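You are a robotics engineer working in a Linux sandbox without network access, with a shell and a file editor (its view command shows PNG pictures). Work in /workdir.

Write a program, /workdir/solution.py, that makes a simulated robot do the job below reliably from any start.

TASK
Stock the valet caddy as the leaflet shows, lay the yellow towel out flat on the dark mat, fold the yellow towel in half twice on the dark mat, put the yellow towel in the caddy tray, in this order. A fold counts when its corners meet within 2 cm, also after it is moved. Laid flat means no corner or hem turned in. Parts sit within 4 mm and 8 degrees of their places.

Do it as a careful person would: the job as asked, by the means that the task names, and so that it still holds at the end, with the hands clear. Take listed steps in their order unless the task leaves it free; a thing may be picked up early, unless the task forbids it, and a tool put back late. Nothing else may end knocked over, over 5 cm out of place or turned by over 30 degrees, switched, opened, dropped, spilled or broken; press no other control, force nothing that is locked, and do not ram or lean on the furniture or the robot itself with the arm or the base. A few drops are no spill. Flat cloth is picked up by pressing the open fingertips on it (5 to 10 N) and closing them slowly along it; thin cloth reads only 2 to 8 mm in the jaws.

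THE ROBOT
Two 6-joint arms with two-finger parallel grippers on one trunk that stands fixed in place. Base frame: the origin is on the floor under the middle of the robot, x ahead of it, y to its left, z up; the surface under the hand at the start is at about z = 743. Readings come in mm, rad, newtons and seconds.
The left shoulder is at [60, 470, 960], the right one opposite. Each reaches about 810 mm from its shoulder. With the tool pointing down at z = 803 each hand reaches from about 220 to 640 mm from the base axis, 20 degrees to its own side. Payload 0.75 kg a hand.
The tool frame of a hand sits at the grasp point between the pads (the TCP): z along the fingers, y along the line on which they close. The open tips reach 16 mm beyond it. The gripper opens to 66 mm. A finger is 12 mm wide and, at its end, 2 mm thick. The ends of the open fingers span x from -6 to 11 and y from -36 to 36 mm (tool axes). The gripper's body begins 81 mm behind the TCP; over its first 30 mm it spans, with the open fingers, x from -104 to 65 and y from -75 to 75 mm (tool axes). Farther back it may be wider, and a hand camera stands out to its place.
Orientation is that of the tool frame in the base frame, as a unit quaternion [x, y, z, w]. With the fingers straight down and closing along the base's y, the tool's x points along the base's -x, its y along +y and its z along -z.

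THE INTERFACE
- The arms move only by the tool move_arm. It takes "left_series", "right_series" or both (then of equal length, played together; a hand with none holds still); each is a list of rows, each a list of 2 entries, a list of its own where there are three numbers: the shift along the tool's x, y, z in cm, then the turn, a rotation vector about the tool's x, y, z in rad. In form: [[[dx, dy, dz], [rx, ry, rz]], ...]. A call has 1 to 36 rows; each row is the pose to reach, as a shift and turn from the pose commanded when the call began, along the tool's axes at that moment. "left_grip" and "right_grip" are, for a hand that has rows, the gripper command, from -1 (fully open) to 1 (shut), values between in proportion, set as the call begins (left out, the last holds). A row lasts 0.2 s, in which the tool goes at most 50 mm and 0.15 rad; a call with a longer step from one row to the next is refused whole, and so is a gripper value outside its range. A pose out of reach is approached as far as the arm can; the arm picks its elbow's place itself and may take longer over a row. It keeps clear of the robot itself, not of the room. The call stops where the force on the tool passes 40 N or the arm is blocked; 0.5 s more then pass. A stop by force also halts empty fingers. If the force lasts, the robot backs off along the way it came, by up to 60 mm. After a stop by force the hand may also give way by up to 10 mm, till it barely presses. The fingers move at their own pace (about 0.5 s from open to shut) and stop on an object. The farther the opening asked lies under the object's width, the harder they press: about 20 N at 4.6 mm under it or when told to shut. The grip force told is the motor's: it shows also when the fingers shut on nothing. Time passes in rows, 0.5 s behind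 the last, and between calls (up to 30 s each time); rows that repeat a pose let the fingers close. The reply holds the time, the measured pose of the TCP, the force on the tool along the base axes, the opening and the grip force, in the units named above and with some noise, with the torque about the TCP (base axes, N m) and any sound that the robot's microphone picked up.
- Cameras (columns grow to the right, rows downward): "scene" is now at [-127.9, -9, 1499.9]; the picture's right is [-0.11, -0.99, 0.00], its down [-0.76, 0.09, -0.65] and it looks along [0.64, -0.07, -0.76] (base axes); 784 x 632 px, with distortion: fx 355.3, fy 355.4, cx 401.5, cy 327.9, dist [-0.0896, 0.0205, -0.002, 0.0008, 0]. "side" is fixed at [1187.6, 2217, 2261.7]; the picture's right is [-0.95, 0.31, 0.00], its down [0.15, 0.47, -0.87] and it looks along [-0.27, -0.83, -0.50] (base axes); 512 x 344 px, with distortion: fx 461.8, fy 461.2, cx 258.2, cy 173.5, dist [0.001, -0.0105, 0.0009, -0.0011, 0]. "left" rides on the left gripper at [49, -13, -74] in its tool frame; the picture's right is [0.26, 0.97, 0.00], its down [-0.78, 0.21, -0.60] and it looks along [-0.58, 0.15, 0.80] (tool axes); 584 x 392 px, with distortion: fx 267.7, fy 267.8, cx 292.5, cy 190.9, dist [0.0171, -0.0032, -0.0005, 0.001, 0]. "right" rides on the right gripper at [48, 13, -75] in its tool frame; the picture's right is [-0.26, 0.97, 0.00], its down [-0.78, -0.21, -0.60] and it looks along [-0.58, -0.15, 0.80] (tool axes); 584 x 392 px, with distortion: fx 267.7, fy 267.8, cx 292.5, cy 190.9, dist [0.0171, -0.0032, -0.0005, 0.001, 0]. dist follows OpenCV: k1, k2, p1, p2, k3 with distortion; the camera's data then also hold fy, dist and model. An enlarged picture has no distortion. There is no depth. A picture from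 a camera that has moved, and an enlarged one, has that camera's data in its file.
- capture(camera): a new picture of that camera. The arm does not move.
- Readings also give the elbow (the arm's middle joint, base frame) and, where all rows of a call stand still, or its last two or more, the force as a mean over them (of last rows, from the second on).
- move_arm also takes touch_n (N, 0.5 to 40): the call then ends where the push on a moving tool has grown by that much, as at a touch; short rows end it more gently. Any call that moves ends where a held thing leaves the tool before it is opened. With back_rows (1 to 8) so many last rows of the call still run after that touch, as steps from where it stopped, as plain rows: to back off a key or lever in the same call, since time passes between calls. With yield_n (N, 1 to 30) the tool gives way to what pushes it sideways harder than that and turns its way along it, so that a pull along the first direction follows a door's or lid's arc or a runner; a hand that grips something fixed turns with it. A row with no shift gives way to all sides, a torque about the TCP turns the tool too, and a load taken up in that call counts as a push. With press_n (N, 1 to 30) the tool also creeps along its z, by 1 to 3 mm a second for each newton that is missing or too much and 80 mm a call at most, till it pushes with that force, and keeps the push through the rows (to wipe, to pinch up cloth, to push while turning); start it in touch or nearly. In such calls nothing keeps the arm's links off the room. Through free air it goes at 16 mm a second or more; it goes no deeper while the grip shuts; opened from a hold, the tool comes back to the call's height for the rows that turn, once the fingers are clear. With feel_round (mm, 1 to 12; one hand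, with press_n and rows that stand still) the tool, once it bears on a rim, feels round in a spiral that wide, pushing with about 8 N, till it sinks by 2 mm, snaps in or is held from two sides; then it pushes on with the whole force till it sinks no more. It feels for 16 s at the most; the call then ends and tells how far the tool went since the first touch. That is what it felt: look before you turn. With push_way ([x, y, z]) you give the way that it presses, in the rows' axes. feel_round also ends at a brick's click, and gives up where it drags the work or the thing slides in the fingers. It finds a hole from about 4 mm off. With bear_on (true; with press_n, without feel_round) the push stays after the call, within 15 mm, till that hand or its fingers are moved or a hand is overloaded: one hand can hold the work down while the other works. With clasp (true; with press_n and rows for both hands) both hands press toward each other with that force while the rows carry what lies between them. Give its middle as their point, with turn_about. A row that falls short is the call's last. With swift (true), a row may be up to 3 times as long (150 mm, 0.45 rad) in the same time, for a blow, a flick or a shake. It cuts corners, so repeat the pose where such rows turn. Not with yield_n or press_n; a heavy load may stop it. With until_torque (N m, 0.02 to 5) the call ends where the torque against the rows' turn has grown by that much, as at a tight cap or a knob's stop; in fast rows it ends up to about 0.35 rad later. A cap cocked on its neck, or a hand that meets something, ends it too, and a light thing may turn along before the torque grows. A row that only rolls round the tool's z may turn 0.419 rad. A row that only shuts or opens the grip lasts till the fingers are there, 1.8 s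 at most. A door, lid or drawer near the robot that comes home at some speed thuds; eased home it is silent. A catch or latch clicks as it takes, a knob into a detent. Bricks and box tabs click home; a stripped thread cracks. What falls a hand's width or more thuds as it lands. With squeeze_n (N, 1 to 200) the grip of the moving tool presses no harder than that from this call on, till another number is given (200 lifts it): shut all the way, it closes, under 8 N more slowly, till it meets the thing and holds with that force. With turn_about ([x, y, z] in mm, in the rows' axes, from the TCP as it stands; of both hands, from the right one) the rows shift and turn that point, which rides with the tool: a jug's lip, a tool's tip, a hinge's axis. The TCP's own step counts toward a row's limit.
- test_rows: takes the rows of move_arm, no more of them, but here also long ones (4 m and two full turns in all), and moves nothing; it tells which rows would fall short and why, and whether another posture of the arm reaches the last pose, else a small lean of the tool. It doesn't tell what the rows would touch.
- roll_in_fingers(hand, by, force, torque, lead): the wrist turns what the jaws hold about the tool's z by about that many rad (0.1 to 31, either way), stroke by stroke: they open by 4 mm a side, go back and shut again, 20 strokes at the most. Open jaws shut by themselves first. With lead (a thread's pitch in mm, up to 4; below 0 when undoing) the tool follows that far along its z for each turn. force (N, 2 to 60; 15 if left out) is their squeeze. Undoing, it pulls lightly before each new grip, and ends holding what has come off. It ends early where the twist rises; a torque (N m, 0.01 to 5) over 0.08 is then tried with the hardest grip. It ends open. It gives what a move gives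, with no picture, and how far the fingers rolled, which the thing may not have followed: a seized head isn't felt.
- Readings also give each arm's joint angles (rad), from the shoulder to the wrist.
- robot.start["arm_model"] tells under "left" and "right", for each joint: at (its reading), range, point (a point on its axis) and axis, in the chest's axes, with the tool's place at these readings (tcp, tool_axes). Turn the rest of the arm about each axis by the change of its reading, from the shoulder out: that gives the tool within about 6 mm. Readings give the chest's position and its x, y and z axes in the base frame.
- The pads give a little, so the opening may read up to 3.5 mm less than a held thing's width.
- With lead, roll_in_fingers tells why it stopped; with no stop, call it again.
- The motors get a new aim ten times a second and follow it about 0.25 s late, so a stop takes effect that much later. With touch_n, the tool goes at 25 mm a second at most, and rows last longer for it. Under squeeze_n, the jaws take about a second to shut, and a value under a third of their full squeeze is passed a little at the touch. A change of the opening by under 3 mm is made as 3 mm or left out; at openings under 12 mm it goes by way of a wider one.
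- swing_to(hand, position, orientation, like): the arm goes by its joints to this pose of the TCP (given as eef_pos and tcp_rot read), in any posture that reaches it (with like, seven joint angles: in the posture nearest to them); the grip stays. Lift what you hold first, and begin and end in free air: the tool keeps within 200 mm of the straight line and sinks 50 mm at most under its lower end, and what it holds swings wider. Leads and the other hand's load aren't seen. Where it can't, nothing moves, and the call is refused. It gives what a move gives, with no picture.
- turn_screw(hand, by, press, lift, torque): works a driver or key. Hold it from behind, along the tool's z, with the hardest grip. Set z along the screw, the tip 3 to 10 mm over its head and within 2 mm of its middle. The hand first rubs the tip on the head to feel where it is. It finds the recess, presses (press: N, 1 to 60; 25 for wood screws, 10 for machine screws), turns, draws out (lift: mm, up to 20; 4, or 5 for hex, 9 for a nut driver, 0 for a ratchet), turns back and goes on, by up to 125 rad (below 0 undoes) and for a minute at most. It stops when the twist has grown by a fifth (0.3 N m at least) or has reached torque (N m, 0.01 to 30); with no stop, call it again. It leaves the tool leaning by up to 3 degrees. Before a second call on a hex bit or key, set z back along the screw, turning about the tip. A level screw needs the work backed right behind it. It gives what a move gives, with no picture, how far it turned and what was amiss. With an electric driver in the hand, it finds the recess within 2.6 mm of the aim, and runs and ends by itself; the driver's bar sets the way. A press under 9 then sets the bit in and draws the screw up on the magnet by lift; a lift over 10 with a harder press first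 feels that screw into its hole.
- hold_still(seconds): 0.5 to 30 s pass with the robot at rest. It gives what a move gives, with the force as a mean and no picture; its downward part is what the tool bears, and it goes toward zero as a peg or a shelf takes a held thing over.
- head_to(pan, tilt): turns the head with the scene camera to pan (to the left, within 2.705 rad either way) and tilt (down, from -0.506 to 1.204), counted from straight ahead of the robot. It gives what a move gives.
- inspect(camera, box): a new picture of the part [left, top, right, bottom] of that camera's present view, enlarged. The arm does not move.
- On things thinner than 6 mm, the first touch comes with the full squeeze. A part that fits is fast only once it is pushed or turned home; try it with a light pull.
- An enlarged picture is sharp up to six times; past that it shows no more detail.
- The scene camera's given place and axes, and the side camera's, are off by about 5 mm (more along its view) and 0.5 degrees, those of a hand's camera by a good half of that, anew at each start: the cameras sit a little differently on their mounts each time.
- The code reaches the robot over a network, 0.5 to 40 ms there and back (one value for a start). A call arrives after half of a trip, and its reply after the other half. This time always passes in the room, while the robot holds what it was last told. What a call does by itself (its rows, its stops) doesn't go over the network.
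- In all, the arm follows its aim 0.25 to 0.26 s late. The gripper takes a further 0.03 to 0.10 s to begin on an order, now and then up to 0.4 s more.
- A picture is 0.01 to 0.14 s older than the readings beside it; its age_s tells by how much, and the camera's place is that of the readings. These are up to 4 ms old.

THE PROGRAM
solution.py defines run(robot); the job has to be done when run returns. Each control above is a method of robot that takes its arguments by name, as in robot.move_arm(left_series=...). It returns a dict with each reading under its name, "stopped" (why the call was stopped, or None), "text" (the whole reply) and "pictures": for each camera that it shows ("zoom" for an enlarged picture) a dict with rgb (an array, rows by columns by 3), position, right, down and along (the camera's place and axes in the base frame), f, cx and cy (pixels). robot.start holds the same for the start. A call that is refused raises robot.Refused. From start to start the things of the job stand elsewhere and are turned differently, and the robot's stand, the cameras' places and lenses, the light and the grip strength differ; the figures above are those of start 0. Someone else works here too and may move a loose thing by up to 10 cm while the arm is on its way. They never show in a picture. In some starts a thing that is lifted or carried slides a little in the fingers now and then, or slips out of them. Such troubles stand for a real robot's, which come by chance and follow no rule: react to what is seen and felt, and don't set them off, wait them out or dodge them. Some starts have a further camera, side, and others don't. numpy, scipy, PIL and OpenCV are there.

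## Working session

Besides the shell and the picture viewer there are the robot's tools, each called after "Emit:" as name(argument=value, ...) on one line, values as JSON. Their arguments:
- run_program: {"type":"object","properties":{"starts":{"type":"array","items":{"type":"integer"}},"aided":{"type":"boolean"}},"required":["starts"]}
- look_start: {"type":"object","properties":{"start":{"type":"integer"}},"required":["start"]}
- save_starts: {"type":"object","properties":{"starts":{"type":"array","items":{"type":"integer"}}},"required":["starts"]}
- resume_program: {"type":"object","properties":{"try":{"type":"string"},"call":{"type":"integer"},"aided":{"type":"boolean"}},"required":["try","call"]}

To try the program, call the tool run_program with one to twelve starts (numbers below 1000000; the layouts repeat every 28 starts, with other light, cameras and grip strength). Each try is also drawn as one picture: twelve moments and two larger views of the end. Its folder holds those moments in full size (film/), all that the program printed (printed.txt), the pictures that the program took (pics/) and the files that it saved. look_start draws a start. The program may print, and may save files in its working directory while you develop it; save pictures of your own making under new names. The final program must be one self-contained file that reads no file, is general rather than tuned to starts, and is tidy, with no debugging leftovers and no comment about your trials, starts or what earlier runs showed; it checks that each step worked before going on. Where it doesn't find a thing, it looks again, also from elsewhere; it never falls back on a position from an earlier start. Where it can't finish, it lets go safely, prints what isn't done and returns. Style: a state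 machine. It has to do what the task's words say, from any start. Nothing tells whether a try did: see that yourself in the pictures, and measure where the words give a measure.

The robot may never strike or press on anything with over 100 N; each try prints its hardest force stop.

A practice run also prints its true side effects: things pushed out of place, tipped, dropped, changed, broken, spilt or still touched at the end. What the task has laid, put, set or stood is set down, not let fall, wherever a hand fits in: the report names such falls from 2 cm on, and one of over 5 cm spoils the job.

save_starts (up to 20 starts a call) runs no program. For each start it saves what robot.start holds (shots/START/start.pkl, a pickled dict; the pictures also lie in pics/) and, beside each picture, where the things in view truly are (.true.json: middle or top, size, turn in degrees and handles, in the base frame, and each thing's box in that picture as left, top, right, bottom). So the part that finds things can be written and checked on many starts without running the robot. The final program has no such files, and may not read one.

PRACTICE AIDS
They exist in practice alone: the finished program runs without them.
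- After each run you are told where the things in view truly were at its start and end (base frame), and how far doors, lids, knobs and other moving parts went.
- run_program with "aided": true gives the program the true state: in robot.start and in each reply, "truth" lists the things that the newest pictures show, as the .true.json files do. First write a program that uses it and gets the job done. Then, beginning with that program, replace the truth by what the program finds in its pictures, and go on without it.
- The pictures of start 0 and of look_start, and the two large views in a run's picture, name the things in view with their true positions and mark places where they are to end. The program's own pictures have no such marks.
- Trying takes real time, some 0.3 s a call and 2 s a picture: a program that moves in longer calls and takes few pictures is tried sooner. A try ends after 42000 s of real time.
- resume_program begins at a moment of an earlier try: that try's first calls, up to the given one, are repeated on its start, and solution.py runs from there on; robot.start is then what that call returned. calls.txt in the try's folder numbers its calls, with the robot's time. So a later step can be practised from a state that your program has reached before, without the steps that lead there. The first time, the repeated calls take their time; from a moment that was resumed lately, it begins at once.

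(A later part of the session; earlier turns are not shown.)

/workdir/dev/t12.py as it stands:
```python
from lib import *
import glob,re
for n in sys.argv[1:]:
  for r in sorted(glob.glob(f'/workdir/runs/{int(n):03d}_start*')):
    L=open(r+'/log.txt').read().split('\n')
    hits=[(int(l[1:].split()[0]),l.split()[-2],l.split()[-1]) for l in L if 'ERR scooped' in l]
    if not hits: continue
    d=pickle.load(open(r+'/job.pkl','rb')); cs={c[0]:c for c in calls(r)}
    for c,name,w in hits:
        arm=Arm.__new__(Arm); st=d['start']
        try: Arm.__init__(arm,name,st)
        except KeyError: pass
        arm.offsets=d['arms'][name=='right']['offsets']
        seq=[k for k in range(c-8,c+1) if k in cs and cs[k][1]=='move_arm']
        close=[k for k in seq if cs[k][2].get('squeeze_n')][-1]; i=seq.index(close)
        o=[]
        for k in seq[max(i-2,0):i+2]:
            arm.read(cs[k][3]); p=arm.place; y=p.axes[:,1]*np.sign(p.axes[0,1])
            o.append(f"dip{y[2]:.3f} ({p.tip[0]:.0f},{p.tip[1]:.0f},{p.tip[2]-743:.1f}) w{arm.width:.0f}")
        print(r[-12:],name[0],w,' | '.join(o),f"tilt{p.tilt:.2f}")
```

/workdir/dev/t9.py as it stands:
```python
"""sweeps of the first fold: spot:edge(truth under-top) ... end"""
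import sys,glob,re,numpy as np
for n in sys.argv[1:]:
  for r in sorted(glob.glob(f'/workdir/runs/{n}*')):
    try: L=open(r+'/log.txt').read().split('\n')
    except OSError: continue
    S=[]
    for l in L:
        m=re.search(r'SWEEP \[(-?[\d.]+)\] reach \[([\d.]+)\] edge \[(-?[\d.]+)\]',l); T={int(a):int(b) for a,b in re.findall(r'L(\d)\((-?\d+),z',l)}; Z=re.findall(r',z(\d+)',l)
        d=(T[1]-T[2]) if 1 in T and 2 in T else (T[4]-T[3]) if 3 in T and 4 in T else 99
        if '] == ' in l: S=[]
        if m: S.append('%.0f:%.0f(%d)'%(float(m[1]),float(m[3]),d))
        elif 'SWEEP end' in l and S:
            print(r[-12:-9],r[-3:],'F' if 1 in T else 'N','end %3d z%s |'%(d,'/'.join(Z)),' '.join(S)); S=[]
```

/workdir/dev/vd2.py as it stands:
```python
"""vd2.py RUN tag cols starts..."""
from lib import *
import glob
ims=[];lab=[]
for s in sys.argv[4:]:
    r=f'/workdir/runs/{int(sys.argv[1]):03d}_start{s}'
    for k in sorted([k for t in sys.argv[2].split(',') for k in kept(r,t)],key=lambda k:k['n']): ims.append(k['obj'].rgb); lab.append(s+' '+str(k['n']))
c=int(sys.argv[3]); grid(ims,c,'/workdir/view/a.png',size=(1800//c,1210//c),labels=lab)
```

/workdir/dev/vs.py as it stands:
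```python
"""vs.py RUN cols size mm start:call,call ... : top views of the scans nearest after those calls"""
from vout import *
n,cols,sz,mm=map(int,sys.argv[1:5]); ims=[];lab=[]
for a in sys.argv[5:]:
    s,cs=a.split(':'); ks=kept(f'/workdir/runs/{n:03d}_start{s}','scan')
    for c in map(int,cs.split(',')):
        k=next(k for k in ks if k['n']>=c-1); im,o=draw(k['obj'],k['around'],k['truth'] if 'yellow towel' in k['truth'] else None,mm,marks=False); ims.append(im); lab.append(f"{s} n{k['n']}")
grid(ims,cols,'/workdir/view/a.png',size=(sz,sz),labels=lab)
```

```bash
cd /workdir/dev; python3 t3.py 148 | cut -c1-250; python3 t10.py 148 | cut -c1-250; python3 t9.py 148 | cut -c1-300; python3 t7.py 148 | cut -c1-300
```

```text
148_start507 r3.2 l0.0 l0.0 l0.0 end
148_start508 r2.9 l2.9 z3,4=27,20 far(-2,8) >(10,3) rough 24/27 F2 12,7 -2,6 -9,-3 z13 tray 32/34 seen
148_start511 r2.4 l2.0 z3,4=22,9 far(-10,9) >(-8,6) rough 26/27 F2 -7,13 -2,0 -14,-2 z9 tray 24/24 tidied 15/16 DONE
148_start517 r3.1 l1.8 z3,4=27,15 far(-1,2) >(3,-2) rough 23/25 F2 5,0 2,1 0,-17 z10 tray 33/34 tidied 18/20 DONE
148_start523 r2.6 l2.6 z3,4=21,16 far(15,19) >(1,10) rough 16/17 F2 -1,11 2,9 -7,14 z7 tray 6/8 tidied 14/15 DONE
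148_start525 r2.7 l0.0 l2.7 z3,4=31,8 far(2,4) >(6,-1) rough 21/27 F2 8,1 7,4 7,-6 z18 tray 22/27 tidied 16/22 DONE
148_start530 r5.3 l10.3 z3,4=11,10 far(0,-1) >(0,-2) rough 23/30 F2 4,-1 6,2 -2,-1 z17 tray 9/17 tidied 12/19 DONE
148 507 O1/0 z1,1,3,10    l   0   3 s   0   3 w1.9 2.2 | hung dz  -3  -8 dy  10  16 | laid  11   2 dx  -2   5 | wide  -4  -2
148 508 T1/1 z18,1,9,3    l   0   1 s   0   2 w1.9 1.9 | hung dz   7 -17 dy  21  21 | laid   9   7 dx  -5 -10 | wide  -4   0
148 511 O1/0 z2,1,2,5     l  -1   1 s  -2   2 w2.0 2.0 | hung dz  -4 -11 dy   9  15 | laid   2  12 dx  -7  -7 | wide  -7   1
148 517 O1/0 z11,1,1,5    l   0   0 s   3   3 w2.0 2.0 | hung dz  -1 -12 dy  23  14 | laid   8  -2 dx  -2   4 | wide  -5   0
148 521 S1/2 z17,1,7,6    l   0   0 s   2   1 w2.0 8.8 | hung dz  11 -23 dy  15  11 | laid   9 -11 dx  -4   3 | wide   1  -2
148 523 O1/0 z20,1,1,4    l   0   0 s   1   0 w2.3 2.0 | hung dz  10   1 dy  20  11 | laid  24  12 dx -18  -7 | wide -16   5
148 525 O1/0 z3,1,1,15    l   0  -1 s  -4  -3 w2.1 2.2 | hung dz   1   4 dy  11  18 | laid  14  17 dx   2  11 | wide -10   1
148 530 O1/0 z2,1,1,7     l   0  -1 s   0  -1 w2.3 2.3 | hung dz  -3  -6 dy  27  14 | laid   4   7 dx  -2   0 | wide  -2   0
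148 531 T1/2 z10,1,1,4    l   0   0 s   2  -1 w2.1 2.1 | hung dz   8  -2 dy  16  14 | laid  12  20 dx   6  17 | wide  -3   1
148 507 N end   1 z7/1 | 0:0(-1) -11:-4(9)
148 507 F end   5 z1/2 | 0:0(-13) -8:-10(-2) -16:-11(3)
148 508 N end   0 z13/1 | 0:0(-1) -8:-3(6)
148 508 F end   2 z1/2 | 0:0(-7) -8:-7(0) -15:-6(8)
148 511 N end  -1 z3/1 | 0:0(-11) -11:-10(2) -20:-10(10)
148 511 F end  14 z1/1 | 0:0(0) -7:-4(11) -14:-4(23)
148 517 N end   9 z3/1 | 0:0(3) -7:-4(11) -15:-5(17)
148 517 F end   5 z1/2 | 0:0(-9) -9:-8(1) -16:-9(7)
148 521 N end  -1 z7/3 | 0:0(10) -13:0(22) 3:0(9) 7:-0(6) 11:2(1) 15:6(-5)
148 521 F end   0 z1/11 | 0:0(-9) -7:-7(-5) -13:-7(3)
148 523 N end  -1 z3/1 | 0:0(-11) -13:-10(4) -24:-9(16)
148 523 F end  -7 z1/20 | 0:0(-28) -9:-7(-17) -16:-6(-8)
148 525 N end  -7 z11/1 | 0:0(-17) -11:-8(-7)
148 525 F end   0 z1/5 | 0:0(-11) -7:-7(-4) -15:-9(2)
148 530 N end   1 z4/1 | 0:0(-7) -9:-8(3) -18:-8(12)
148 530 F end   8 z1/2 | 0:0(-4) -7:-4(6) -13:-4(13)
148 531 N end -16 z7/1 | 0:0(-17) -9:-4(-12)
148 531 F end  -1 z1/2 | 0:0(-11) -8:-7(-1) -16:-7(6)
148_start508 tray                     1,0,6       17,-15,0    16,-28,13   32/35
                 0,0 0,0              3,1,2       19,-15,0    19,-28,7    L1 [27 36]
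                 -7,6 -5,3            2,1,0       14,-14,7    10,-20,12   L1 [34 30]
                 -13,7 -12,3          2,2,0       9,-9,11     1,-18,13    L1 [40 29]
                 -20,7 -18,4          1,2,0       2,-7,13     -7,-15,13   L1 [47 29]
                 -26,7 -24,4          0,2,0       -4,-4,11    -13,-13,11  L1 [54 29]
148_start511 tray                     1,6,1       9,-17,3     1,-15,7     25/25
                 0,0 0,0              1,6,1       9,-17,4     1,-15,8     L1 [45 27]
                 -7,3 -1,0            1,6,1       7,-15,5     -7,-10,6    L1 [52 24]
                 -5,6 0,0             1,6,1       8,-14,4     -6,-8,6     L1 [50 21]
                 -4,12 1,1            1,7,1       9,-9,4      -4,-4,6     L1 [49 15]
                 -4,16 1,2            1,8,0       8,-5,4      -5,1,7      L1 [50 11]
                 -4,19 1,5            1,12,0      8,-1,3      -5,4,7      L1 [49  8]
             end -4,17                0,12,0      7,-2,3      -6,3,7      L1 [50 10]
             tidied                   0,12,0      8,-2,3      -3,1,6      16/16
148_start517 tray                     9,-2,0      8,-17,10    5,-33,10    33/35
                 0,0 0,0              9,-1,0      9,-17,12    7,-33,11    L1 [37 44]
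                 -6,3 0,0             9,-1,0      4,-16,13    -2,-30,13   L1 [44 41]
                 -4,8 0,0             9,-1,1      6,-10,12    2,-24,13    L1 [41 36]
                 -2,12 1,1            9,0,1       5,-6,13     2,-20,12    L1 [40 32]
                 -2,17 1,5            11,3,1      7,-2,13     4,-15,13    L1 [39 27]
             end -4,14                10,3,0      7,-2,12     2,-17,11    L1 [41 30]
             tidied                   10,2,0      8,-4,10     3,-15,9     19/21
148_start523 tray                     -1,-3,2     1,-3,3      -5,0,7      7/9
                 0,0 0,0              -1,-3,3     1,-2,5      -5,0,8      L1 [36 50]
                 -7,10 -1,7           -2,0,3      -5,6,5      -12,10,9    L1 [42 40]
             end -4,9                 -3,0,2      -6,6,5      -12,10,8    L1 [41 41]
             tidied                   -3,1,1      -5,6,1      -11,10,4    15/15
148_start525 tray                     6,0,1       1,-6,8      11,-20,16   22/28
                 0,0 0,0              6,-1,2      -1,-7,10    6,-22,17    L1 [35 42]
                 -6,4 -1,0            6,-1,2      -5,-5,8     0,-16,16    L1 [41 38]
                 -5,10 -1,2           6,1,1       -4,0,7      0,-11,17    L1 [40 33]
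                 -4,14 0,6            8,4,1       -3,4,7      2,-8,16     L1 [39 29]
             end -5,9                 8,4,1       -2,3,7      -1,-11,16   L1 [40 34]
             tidied                   6,6,1       -3,3,7      3,-10,16    16/22
148_start530 tray                     3,2,2       1,2,11      -6,-1,16    9/17
                 0,0 0,0              3,2,2       2,2,12      -6,-4,17    L1 [43 40]
                 -6,5 -2,3            2,2,2       -1,5,12     -10,0,18    L1 [49 35]
                 -5,11 -2,8           2,7,1       -2,10,13    -11,5,19    L1 [49 29]
             end -4,6                 2,7,1       -1,7,13     -10,3,18    L1 [47 34]
             tidied                   2,8,1       -2,10,11    -10,6,16    12/20
```

```bash
cd /workdir/dev; python3 t12.py 148 | cut -c1-250; tail -60 ../runs/148_start507/log.txt | cut -c1-220
```

```text
148_start507 r 3.20 dip0.096 (292,-163,5.1) w42 | dip0.097 (292,-163,2.4) w42 | dip0.106 (319,-157,2.2) w3 | dip0.089 (317,-160,8.3) w3 tilt-0.00
148_start507 l 0.00 dip0.091 (288,-47,8.7) w42 | dip0.090 (288,-47,8.7) w42 | dip0.099 (312,-48,8.2) w0 | dip0.094 (314,-47,21.0) w0 tilt0.53
148_start507 l 0.00 dip0.092 (288,-44,9.1) w46 | dip0.094 (289,-46,9.2) w46 | dip0.095 (316,-46,7.7) w0 | dip0.096 (316,-45,17.4) w0 tilt0.53
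148_start507 l 0.00 dip0.093 (290,-45,9.1) w50 | dip0.090 (291,-46,9.0) w50 | dip0.088 (316,-43,7.7) w0 | dip0.094 (319,-44,24.2) w0 tilt0.52
148_start508 r 2.90 dip0.098 (288,-165,5.0) w42 | dip0.098 (288,-165,2.4) w42 | dip0.096 (309,-164,1.9) w4 | dip0.090 (309,-164,11.6) w3 tilt0.00
148_start508 l 2.90 dip0.092 (281,-48,7.3) w42 | dip0.092 (281,-48,7.3) w42 | dip0.091 (303,-50,6.6) w7 | dip0.094 (304,-48,17.5) w3 tilt0.53
148_start511 r 2.40 dip0.090 (317,-156,3.4) w42 | dip0.091 (317,-156,3.4) w42 | dip0.092 (338,-157,2.9) w8 | dip0.086 (338,-158,10.0) w2 tilt-0.00
148_start511 l 2.00 dip0.090 (318,-33,7.9) w42 | dip0.090 (318,-33,7.9) w42 | dip0.098 (343,-36,7.6) w2 | dip0.092 (344,-35,18.0) w2 tilt0.53
148_start517 r 3.10 dip0.092 (288,-154,2.6) w42 | dip0.090 (287,-154,2.6) w42 | dip0.092 (311,-154,2.4) w3 | dip0.086 (310,-157,8.2) w3 tilt0.01
148_start517 l 1.80 dip0.089 (285,-35,6.4) w42 | dip0.088 (285,-35,6.4) w42 | dip0.086 (307,-36,5.2) w2 | dip0.086 (308,-35,15.0) w2 tilt0.53
148_start523 r 2.60 dip0.097 (287,-158,5.6) w42 | dip0.099 (287,-158,2.3) w42 | dip0.090 (308,-158,2.3) w2 | dip0.083 (307,-160,8.0) w3 tilt0.00
148_start523 l 2.60 dip0.096 (288,-42,8.0) w42 | dip0.096 (288,-42,8.0) w42 | dip0.098 (313,-44,7.1) w2 | dip0.097 (312,-42,16.6) w3 tilt0.53
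148_start525 r 2.70 dip0.103 (290,-160,3.5) w42 | dip0.103 (290,-160,3.5) w42 | dip0.094 (308,-159,2.0) w8 | dip0.092 (311,-161,9.3) w3 tilt0.01
148_start525 l 0.00 dip0.085 (284,-40,7.0) w42 | dip0.087 (284,-41,7.1) w42 | dip0.092 (305,-44,7.1) w0 | dip0.089 (306,-42,18.8) w0 tilt0.52
148_start525 l 2.70 dip0.094 (287,-43,7.4) w46 | dip0.094 (287,-43,7.4) w46 | dip0.092 (311,-46,6.6) w2 | dip0.089 (312,-45,17.1) w3 tilt0.53
148_start530 r 5.30 dip0.095 (284,-133,3.3) w43 | dip0.095 (284,-133,3.3) w43 | dip0.091 (306,-132,2.8) w5 | dip0.091 (307,-133,11.1) w5 tilt-0.00
148_start530 l 10.30 dip0.093 (286,-10,7.4) w42 | dip0.093 (286,-10,7.4) w42 | dip0.098 (308,-12,5.9) w10 | dip0.094 (312,-10,15.4) w10 tilt0.53
[586 847s 1392r]   down [0.0,-0.4,9.1] [-2.11,1.66]
[587 848s 1396r]   down [0.28,0.2,3.33] [-2.93,-0.91]
[588 850s 1404r]   pressed [319.7,-133.7,745.1] [-8.3,-9.1,12.3]
[590 850s 1406r] SWEEP [0.0] reach [52.4] edge [0.0] L3(50,z5) L4(49,z1)
[592 853s 1420r]   drag [-3.05,-3.98] lead [-6.3,-1.9] [3.8,1.0,12.6]
[594 853s 1422r] SWEEP [-10.9] reach [58.9] edge [-4.44] L3(49,z6) L4(58,z1)
[596 856s 1437r]   drag [-0.2,-1.41] lead [-2.5,-11.2] [4.6,11.0,9.6]
[597 856s 1438r] SWEEP end [-1.85] [-0.44] L3(48,z7) L4(49,z1)
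[600 859s 1451r] TOWEL swept [[280.0,-182.0,744.0],[589.0,-169.0,744.0],[591.0,-180.0,743.0],[276.0,-184.0,748.0]] open 0.50 top 759.00 {}
[603 866s 1457r]   down [1.4,-0.3,21.8] [5.4,-0.8]
[604 867s 1460r]   down [-1.4,-1.5,7.1] [2.91,-2.2]
[605 868s 1465r]   down [0.88,1.23,4.48] [4.73,3.29]
[606 870s 1472r]   pressed [553.0,-125.0,748.2] [-8.9,-7.0,8.5]
[607 872s 1479r]   pressed [552.9,-124.9,748.2] [-5.8,-4.6,10.3]
[609 872s 1480r] SWEEP [0.0] reach [55.8] edge [0.0] L1(45,z1) L2(58,z1)
[611 875s 1491r]   drag [-3.7,-1.52] lead [-7.8,2.9] [9.8,3.6,10.8]
[613 875s 1492r] SWEEP [-8.4] reach [54.3] edge [-9.9] L1(54,z1) L2(56,z2)
[614 876s 1497r]   drag [-1.89,-0.79] lead [-5.1,4.6] [-10.0,-9.7,7.6]
[616 876s 1499r] SWEEP [-16.1] reach [60.6] edge [-11.3] L1(61,z1) L2(58,z2)
[619 880s 1513r]   drag [1.32,-2.56] lead [3.1,-17.1] [7.5,11.5,8.9]
[620 880s 1514r] SWEEP end [-8.4] [-5.8] L1(54,z1) L2(49,z2)
[623 884s 1523r] TOWEL swept [[280.0,-182.0,744.0],[589.0,-169.0,744.0],[596.0,-166.0,744.0],[283.0,-187.0,748.0]] open 0.50 top 759.00 {}
[629 890s 1531r] measures [436.3,-100.3] 0.05 [-4.3,1.1,1.8,-6.0] rag 6.94 area 0.52
[629 890s 1531r] == FOLD_AGAIN
[629 890s 1531r] SAVED job
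[633 904s 1543r]   down [1.3,-2.1,19.7] [-0.55,-3.14]
[634 906s 1544r]   down [-1.1,-0.9,10.2] [-2.52,-4.21]
[635 907s 1547r]   down [1.26,1.89,3.18] [1.09,0.64]
[636 908s 1553r]   pressed [292.0,-163.3,745.4] [-6.4,-7.7,10.7]
[637 910s 1562r]   pinched [318.6,-157.0,745.2] 3.20
[639 911s 1569r]   scooped [313.2,-162.4] [3.86,2.15] 3.20
[639 911s 1569r] ERR scooped right 3.20
[641 914s 1583r]   down [-0.2,0.6,19.4] [2.2,2.89]
[642 915s 1590r]   down [-1.0,1.2,9.6] [-2.6,7.4]
[643 916s 1596r]   down [0.73,-0.68,3.86] [-2.3,7.5]
[644 918s 1605r]   pressed [287.9,-47.0,751.7] [-4.8,10.7,9.7]
[645 920s 1614r]   pressed [287.9,-46.9,751.7] [-5.1,11.4,9.4]
[646 922s 1626r]   pinched [312.2,-47.6,751.2] 0.00
[648 923s 1631r]   scooped [309.1,-45.4] [4.74,-1.26] 0.00
[648 923s 1631r] ERR scooped left 0.00
[651 928s 1657r]   down [-0.3,0.2,18.1] [0.36,-1.62]
[652 929s 1664r]   down [-0.1,0.3,9.5] [0.65,-0.91]
[653 930s 1669r]   down [0.35,0.05,3.23] [1.61,-0.84]
[654 932s 1676r]   pressed [289.0,-45.7,752.2] [-4.3,8.8,7.7]
[655 934s 1687r]   pinched [315.8,-45.7,750.7] 0.00
[657 935s 1691r]   scooped [312.1,-44.2] [3.82,-0.92] 0.00
[657 935s 1691r] ERR scooped left 0.00
[660 940s 1714r]   down [-0.4,-0.0,19.8] [-1.2,5.6]
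[661 941s 1720r]   down [-0.2,-1.1,9.7] [-2.1,7.3]
[662 942s 1725r]   down [0.65,-1.02,3.24] [0.83,-1.1]
[663 944s 1734r]   pressed [290.9,-45.6,752.0] [-3.2,5.5,9.5]
[664 946s 1746r]   pinched [315.8,-43.1,750.7] 0.00
[666 947s 1750r]   scooped [315.8,-43.9] [3.21,0.17] 0.00
[666 947s 1750r] ERR scooped left 0.00
[666 947s 1750r] TROUBLE the fingers did not catch the towel's end
[668 950s 1760r] == FIND_TOWEL
[668 950s 1760r] SAVED job
[677 962s 1775r] TOWEL scan [[292.0,-178.0,751.0],[589.0,-169.0,744.0],[596.0,-166.0,744.0],[292.0,-177.0,754.0]] open 0.48 top 762.00 {}
[677 962s 1775r] measures [440.9,-101.0] 0.07 [-6.3,-153.8,-15.0,-165.1] rag 14.98 area 0.50
[677 962s 1775r] end
```

```bash
cd /workdir/dev; python3 vd2.py 148 end 4 507 525; cat t12.py
```

```text
from lib import *
import glob,re
for n in sys.argv[1:]:
  for r in sorted(glob.glob(f'/workdir/runs/{int(n):03d}_start*')):
    L=open(r+'/log.txt').read().split('\n')
    hits=[(int(l[1:].split()[0]),l.split()[-2],l.split()[-1]) for l in L if 'ERR scooped' in l]
    if not hits: continue
    d=pickle.load(open(r+'/job.pkl','rb')); cs={c[0]:c for c in calls(r)}
    for c,name,w in hits:
        arm=Arm.__new__(Arm); st=d['start']
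        try: Arm.__init__(arm,name,st)
        except KeyError: pass
        arm.offsets=d['arms'][name=='right']['offsets']
        seq=[k for k in range(c-8,c+1) if k in cs and cs[k][1]=='move_arm']
        close=[k for k in seq if cs[k][2].get('squeeze_n')][-1]; i=seq.index(close)
        o=[]
        for k in seq[max(i-2,0):i+2]:
            arm.read(cs[k][3]); p=arm.place; y=p.axes[:,1]*np.sign(p.axes[0,1])
            o.append(f"dip{y[2]:.3f} ({p.tip[0]:.0f},{p.tip[1]:.0f},{p.tip[2]-743:.1f}) w{arm.width:.0f}")
        print(r[-12:],name[0],w,' | '.join(o),f"tilt{p.tilt:.2f}")
```

View /workdir/view/a.png

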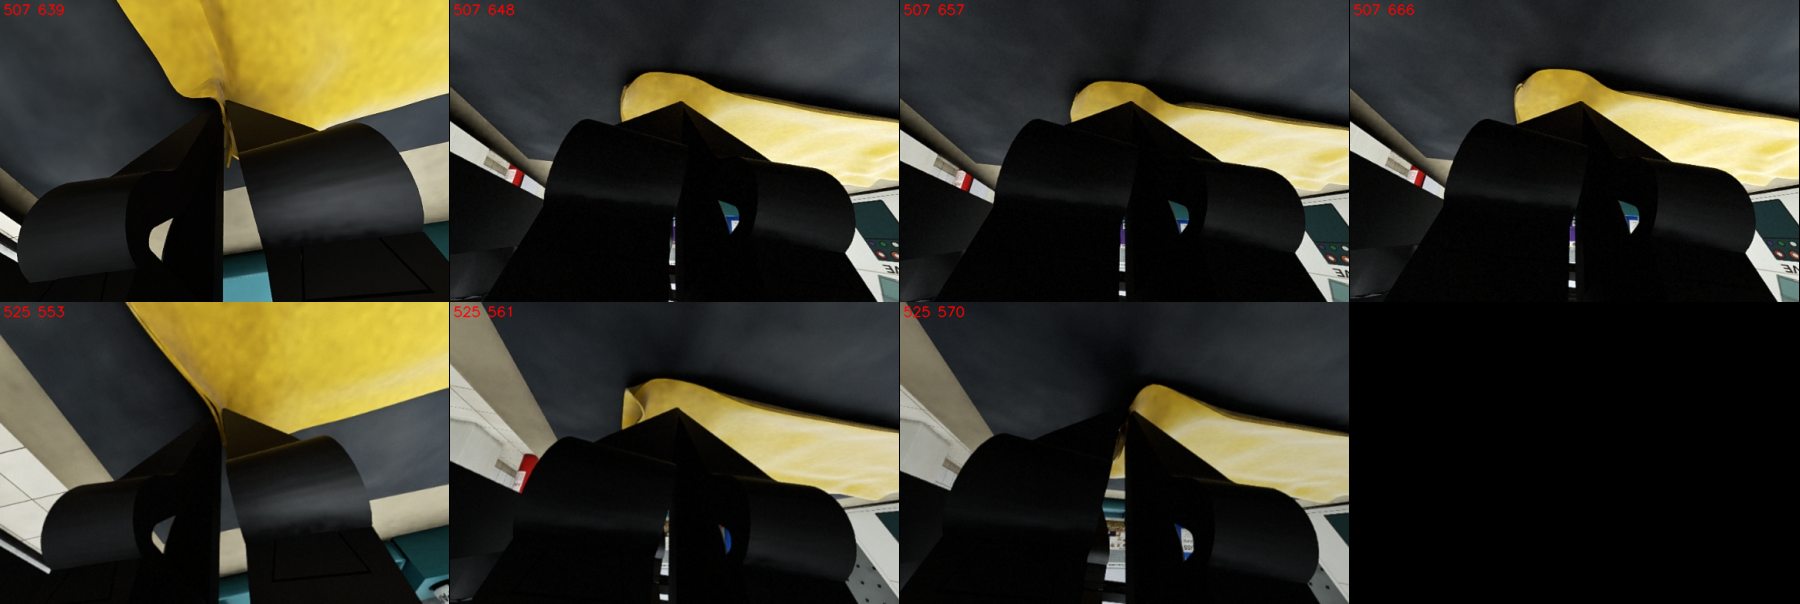

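```bash
cd /workdir/dev; cat t11.py; python3 t11.py | tail -40 | cut -c1-260; grep -n "more_dip\|DIPS" ../src_146/*.py ../src_138/*.py | cut -c1-220
```

```text
import glob,re,collections
R=collections.defaultdict(list)
for r in sorted(glob.glob('/workdir/runs/*_start*')):
    try: t=open(r+'/printed.txt').read()
    except: continue
    import os
    for f in glob.glob(r+'/**/log*.txt',recursive=True): t+=open(f).read()
    m=re.findall(r'ERR scooped (left|right) ([\d.]+)',t)
    if m: R[r.split('/')[-1][:3]].append(''.join(f"{a[0]}{b}" for a,b in m))
for k,v in R.items(): print(k,' '.join(v))
107 l4.30r1.90
108 l4.00r1.60
109 l4.70r1.60
110 l3.00r2.30 l2.70r2.70l2.70r1.90
113 l8.70 l2.40l2.60r1.60 l3.00r2.60 l2.50l2.50r2.80 l2.30l2.60r2.10 l2.60r2.90l2.60r2.30l2.30l2.60 l1.70l22.80 l2.50 l1.90l1.70l1.80r1.90
114 l8.70r2.80 l5.50r7.00 l3.00r3.20 l2.50r3.20
116 r3.20l10.80
128 r10.00l10.20
129 r6.50l2.50 r2.80l0.00l0.00l0.00 r2.60l2.30 r2.70l0.00l2.70 r5.00l10.80 r2.80l2.00 r2.80l0.00l2.30 r3.10l0.00l2.00
133 r9.50r10.00r2.80l2.50
135 r4.00l3.00 r2.90l10.10
136 r2.90l9.60 r2.60l1.80
137 r2.60l10.20 r2.00r2.00r2.00l10.20 r2.20r2.20r2.20l1.80 r2.40l2.10 r9.50r8.30l3.60 r2.60l3.20 r5.50l1.20l2.00 r2.70l3.10 r10.60r10.60r2.60l2.30 r2.60l3.60 r2.40l9.40
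138 r9.20r3.30l0.00l0.00l1.30 r3.20l2.90 r5.10l0.00l1.90 r2.00l2.60r2.60l3.00 r2.00l8.20r2.60l4.00r2.60l2.30 r2.20l2.40 r2.10l1.90 r2.80l1.90r2.60l1.80 r3.70l1.80 r2.40l2.20
146 r2.40l2.40 r3.30l10.40 r2.50l1.90 r5.00l0.00l2.00 r2.80l2.10 r2.30l0.00l2.30 r3.10l0.00l0.00l3.60 r2.40l2.20
148 r3.20l0.00l0.00l0.00 r2.90l2.90 r2.40l2.00 r3.10l1.80 r2.60l2.60 r2.70l0.00l2.70 r5.30l10.30
../src_146/70_cloth.py:13:DIPS = {0: -0.12, 1: 0.033, 2: 0.135, 4: 0.06}      # a hand's lean with one fingertip on so many layers
../src_146/70_cloth.py:119:def scoop_place(arm, held, inward, level, layers, yaw, tilt=0.0, grasp=HEM_GRASP, more_dip=0.0):
../src_146/70_cloth.py:123:                       dip=DIPS[layers] + more_dip)
../src_146/90_towel_job.py:285:        pinch_together(rig, {arm: pinch_place(arm, side - arm.side * 50 * line, way, CLOTH_Z, -math.pi / 2, dip=DIPS[1],
../src_146/90_towel_job.py:330:            inset, tilt, more_dip = (-20, ASIDE, 0.05) if arm is left else (24, 0.0, 0.0)
../src_146/90_towel_job.py:333:            return scoop_place(arm, held, inward, MAT_Z, 2, -math.pi / 2, tilt, grasp, more_dip + 0.03 * attempt)
../src_138/70_cloth.py:13:DIPS = {0: -0.12, 1: 0.033, 2: 0.135, 4: 0.12}      # a hand's lean with one fingertip on so many layers
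../src_138/70_cloth.py:118:def scoop_place(arm, held, inward, level, layers, yaw, tilt=0.0, grasp=HEM_GRASP, more_dip=0.0):
../src_138/70_cloth.py:122:                       dip=DIPS[layers] + more_dip)
../src_138/90_towel_job.py:328:            inset, tilt, more_dip = (-20, ASIDE, 0.05) if arm is left else (24, 0.0, 0.0)
../src_138/90_towel_job.py:331:            return scoop_place(arm, held, inward, MAT_Z, 2, -math.pi / 2, tilt, grasp, more_dip + 0.03 * attempt)
```

```bash
cd /workdir/dev; grep -n -B8 "TROUBLE" ../runs/148_start521/log.txt | cut -c1-220; grep -n -B8 "TROUBLE" ../runs/148_start531/log.txt | cut -c1-220; grep -n -B14 "TROUBLE" ../runs/148_start508/log.txt | cut -c1-220
```

```text
474-[651 1088s 1899r] == FIND_TOWEL
475-[651 1088s 1899r] SAVED job
476-[668 1122s 1932r] TOWEL scan [[313.0,164.0,743.0],[283.0,-147.0,744.0],[597.0,-172.0,749.0],[621.0,140.0,752.0]] open 0.98 top 754.00 {}
477-[668 1122s 1932r] measures [451.7,-5.1] -0.08 [-2.7,-10.2,-1.9,1.2] rag 6.25 area 1.02
478-[668 1122s 1932r] measures [451.7,-5.1] -0.08 [-2.7,-10.2,-1.9,1.2] rag 6.25 area 1.02
479-[668 1122s 1932r] measures [451.7,-5.1] -0.08 [-2.7,-10.2,-1.9,1.2] rag 6.25 area 1.02
480-[668 1122s 1932r] == TURN_BACK
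481-[668 1122s 1932r] SAVED job
482:[668 1122s 1933r] TROUBLE the towel is out of reach
486-[648 1080s 1924r] == FIND_TOWEL
487-[648 1080s 1924r] SAVED job
488-[663 1113s 1954r] TOWEL scan [[311.0,172.0,741.0],[279.0,-142.0,744.0],[588.0,-163.0,753.0],[620.0,140.0,747.0]] open 0.98 top 754.00 {}
489-[663 1113s 1954r] measures [455.7,-2.4] -0.10 [-2.4,-3.8,-12.0,0.6] rag 9.11 area 1.01
490-[663 1113s 1954r] measures [455.7,-2.4] -0.10 [-2.4,-3.8,-12.0,0.6] rag 9.11 area 1.01
491-[663 1113s 1955r] measures [455.7,-2.4] -0.10 [-2.4,-3.8,-12.0,0.6] rag 9.11 area 1.01
492-[663 1113s 1955r] == TURN_BACK
493-[663 1113s 1955r] SAVED job
494:[663 1113s 1956r] TROUBLE the towel is out of reach
590-[810 1302s 2396r]   down [0.1,-0.2,9.5] [-3.77,2.2]
591-[811 1303s 2399r]   down [0.31,-0.21,3.47] [-3.23,3.28]
592-[812 1304s 2406r]   pressed [318.6,-623.2,745.5] [-1.1,-0.4,16.7]
593-[813 1306s 2416r]   pressed [318.2,-623.2,745.8] [0.5,-2.1,9.6]
594-[815 1306s 2418r] SWEEP [0.0,0.0] reach [40.1,57.7] edge [0.0,0.0] L1(36,27,z2) L2(37,30,z4) L3(21,46,z2) L4(8,46,z9)
595-[816 1308s 2427r]   drag [1.03,0.9] lead [1.6,-5.4] [-4.1,8.4,9.2]
596-[818 1308s 2428r] SWEEP [6.4,-7.0] reach [36.9,60.1] edge [3.21,-4.6] L1(30,34,z2) L2(31,36,z2) L3(16,48,z9) L4(10,44,z14)
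597-[819 1309s 2436r]   drag [0.55,-1.13] lead [4.1,-6.3] [-6.2,6.9,8.8]
598-[821 1309s 2437r] SWEEP [6.8,-12.8] reach [36.6,58.7] edge [3.4,-11.8] L1(29,40,z2) L2(31,42,z2) L3(20,49,z13) L4(11,41,z15)
599-[822 1310s 2445r]   drag [-0.36,-0.48] lead [3.6,-6.0] [-7.4,6.4,11.6]
600-[824 1310s 2446r] SWEEP [6.8,-19.7] reach [36.9,59.0] edge [3.7,-18.4] L1(29,47,z2) L2(31,48,z2) L3(22,49,z15) L4(14,40,z15)
601-[825 1312s 2454r]   drag [-0.33,-0.64] lead [3.4,-5.7] [-6.7,6.0,8.7]
602-[827 1312s 2455r] SWEEP [6.8,-26.4] reach [36.9,60.4] edge [3.6,-23.6] L1(29,54,z2) L2(31,54,z2) L3(25,50,z13) L4(16,41,z13)
603-[828 1313s 2462r]   drag [0.58,-0.83] lead [4.2,-6.0] [-8.6,8.1,8.7]
604:[831 1316s 2474r] TROUBLE the towel's edges are not to be seen
```

```bash
cd /workdir/dev; python3 vs.py 148 8 240 440 505:450,484,544,585,618,650,691,788 519:490,524,557,590,653,692,726,765 521:488,522,553,588,629,668,680,715 531:469,499,528,556,587,628,663,714
```

```text
(no output)
```

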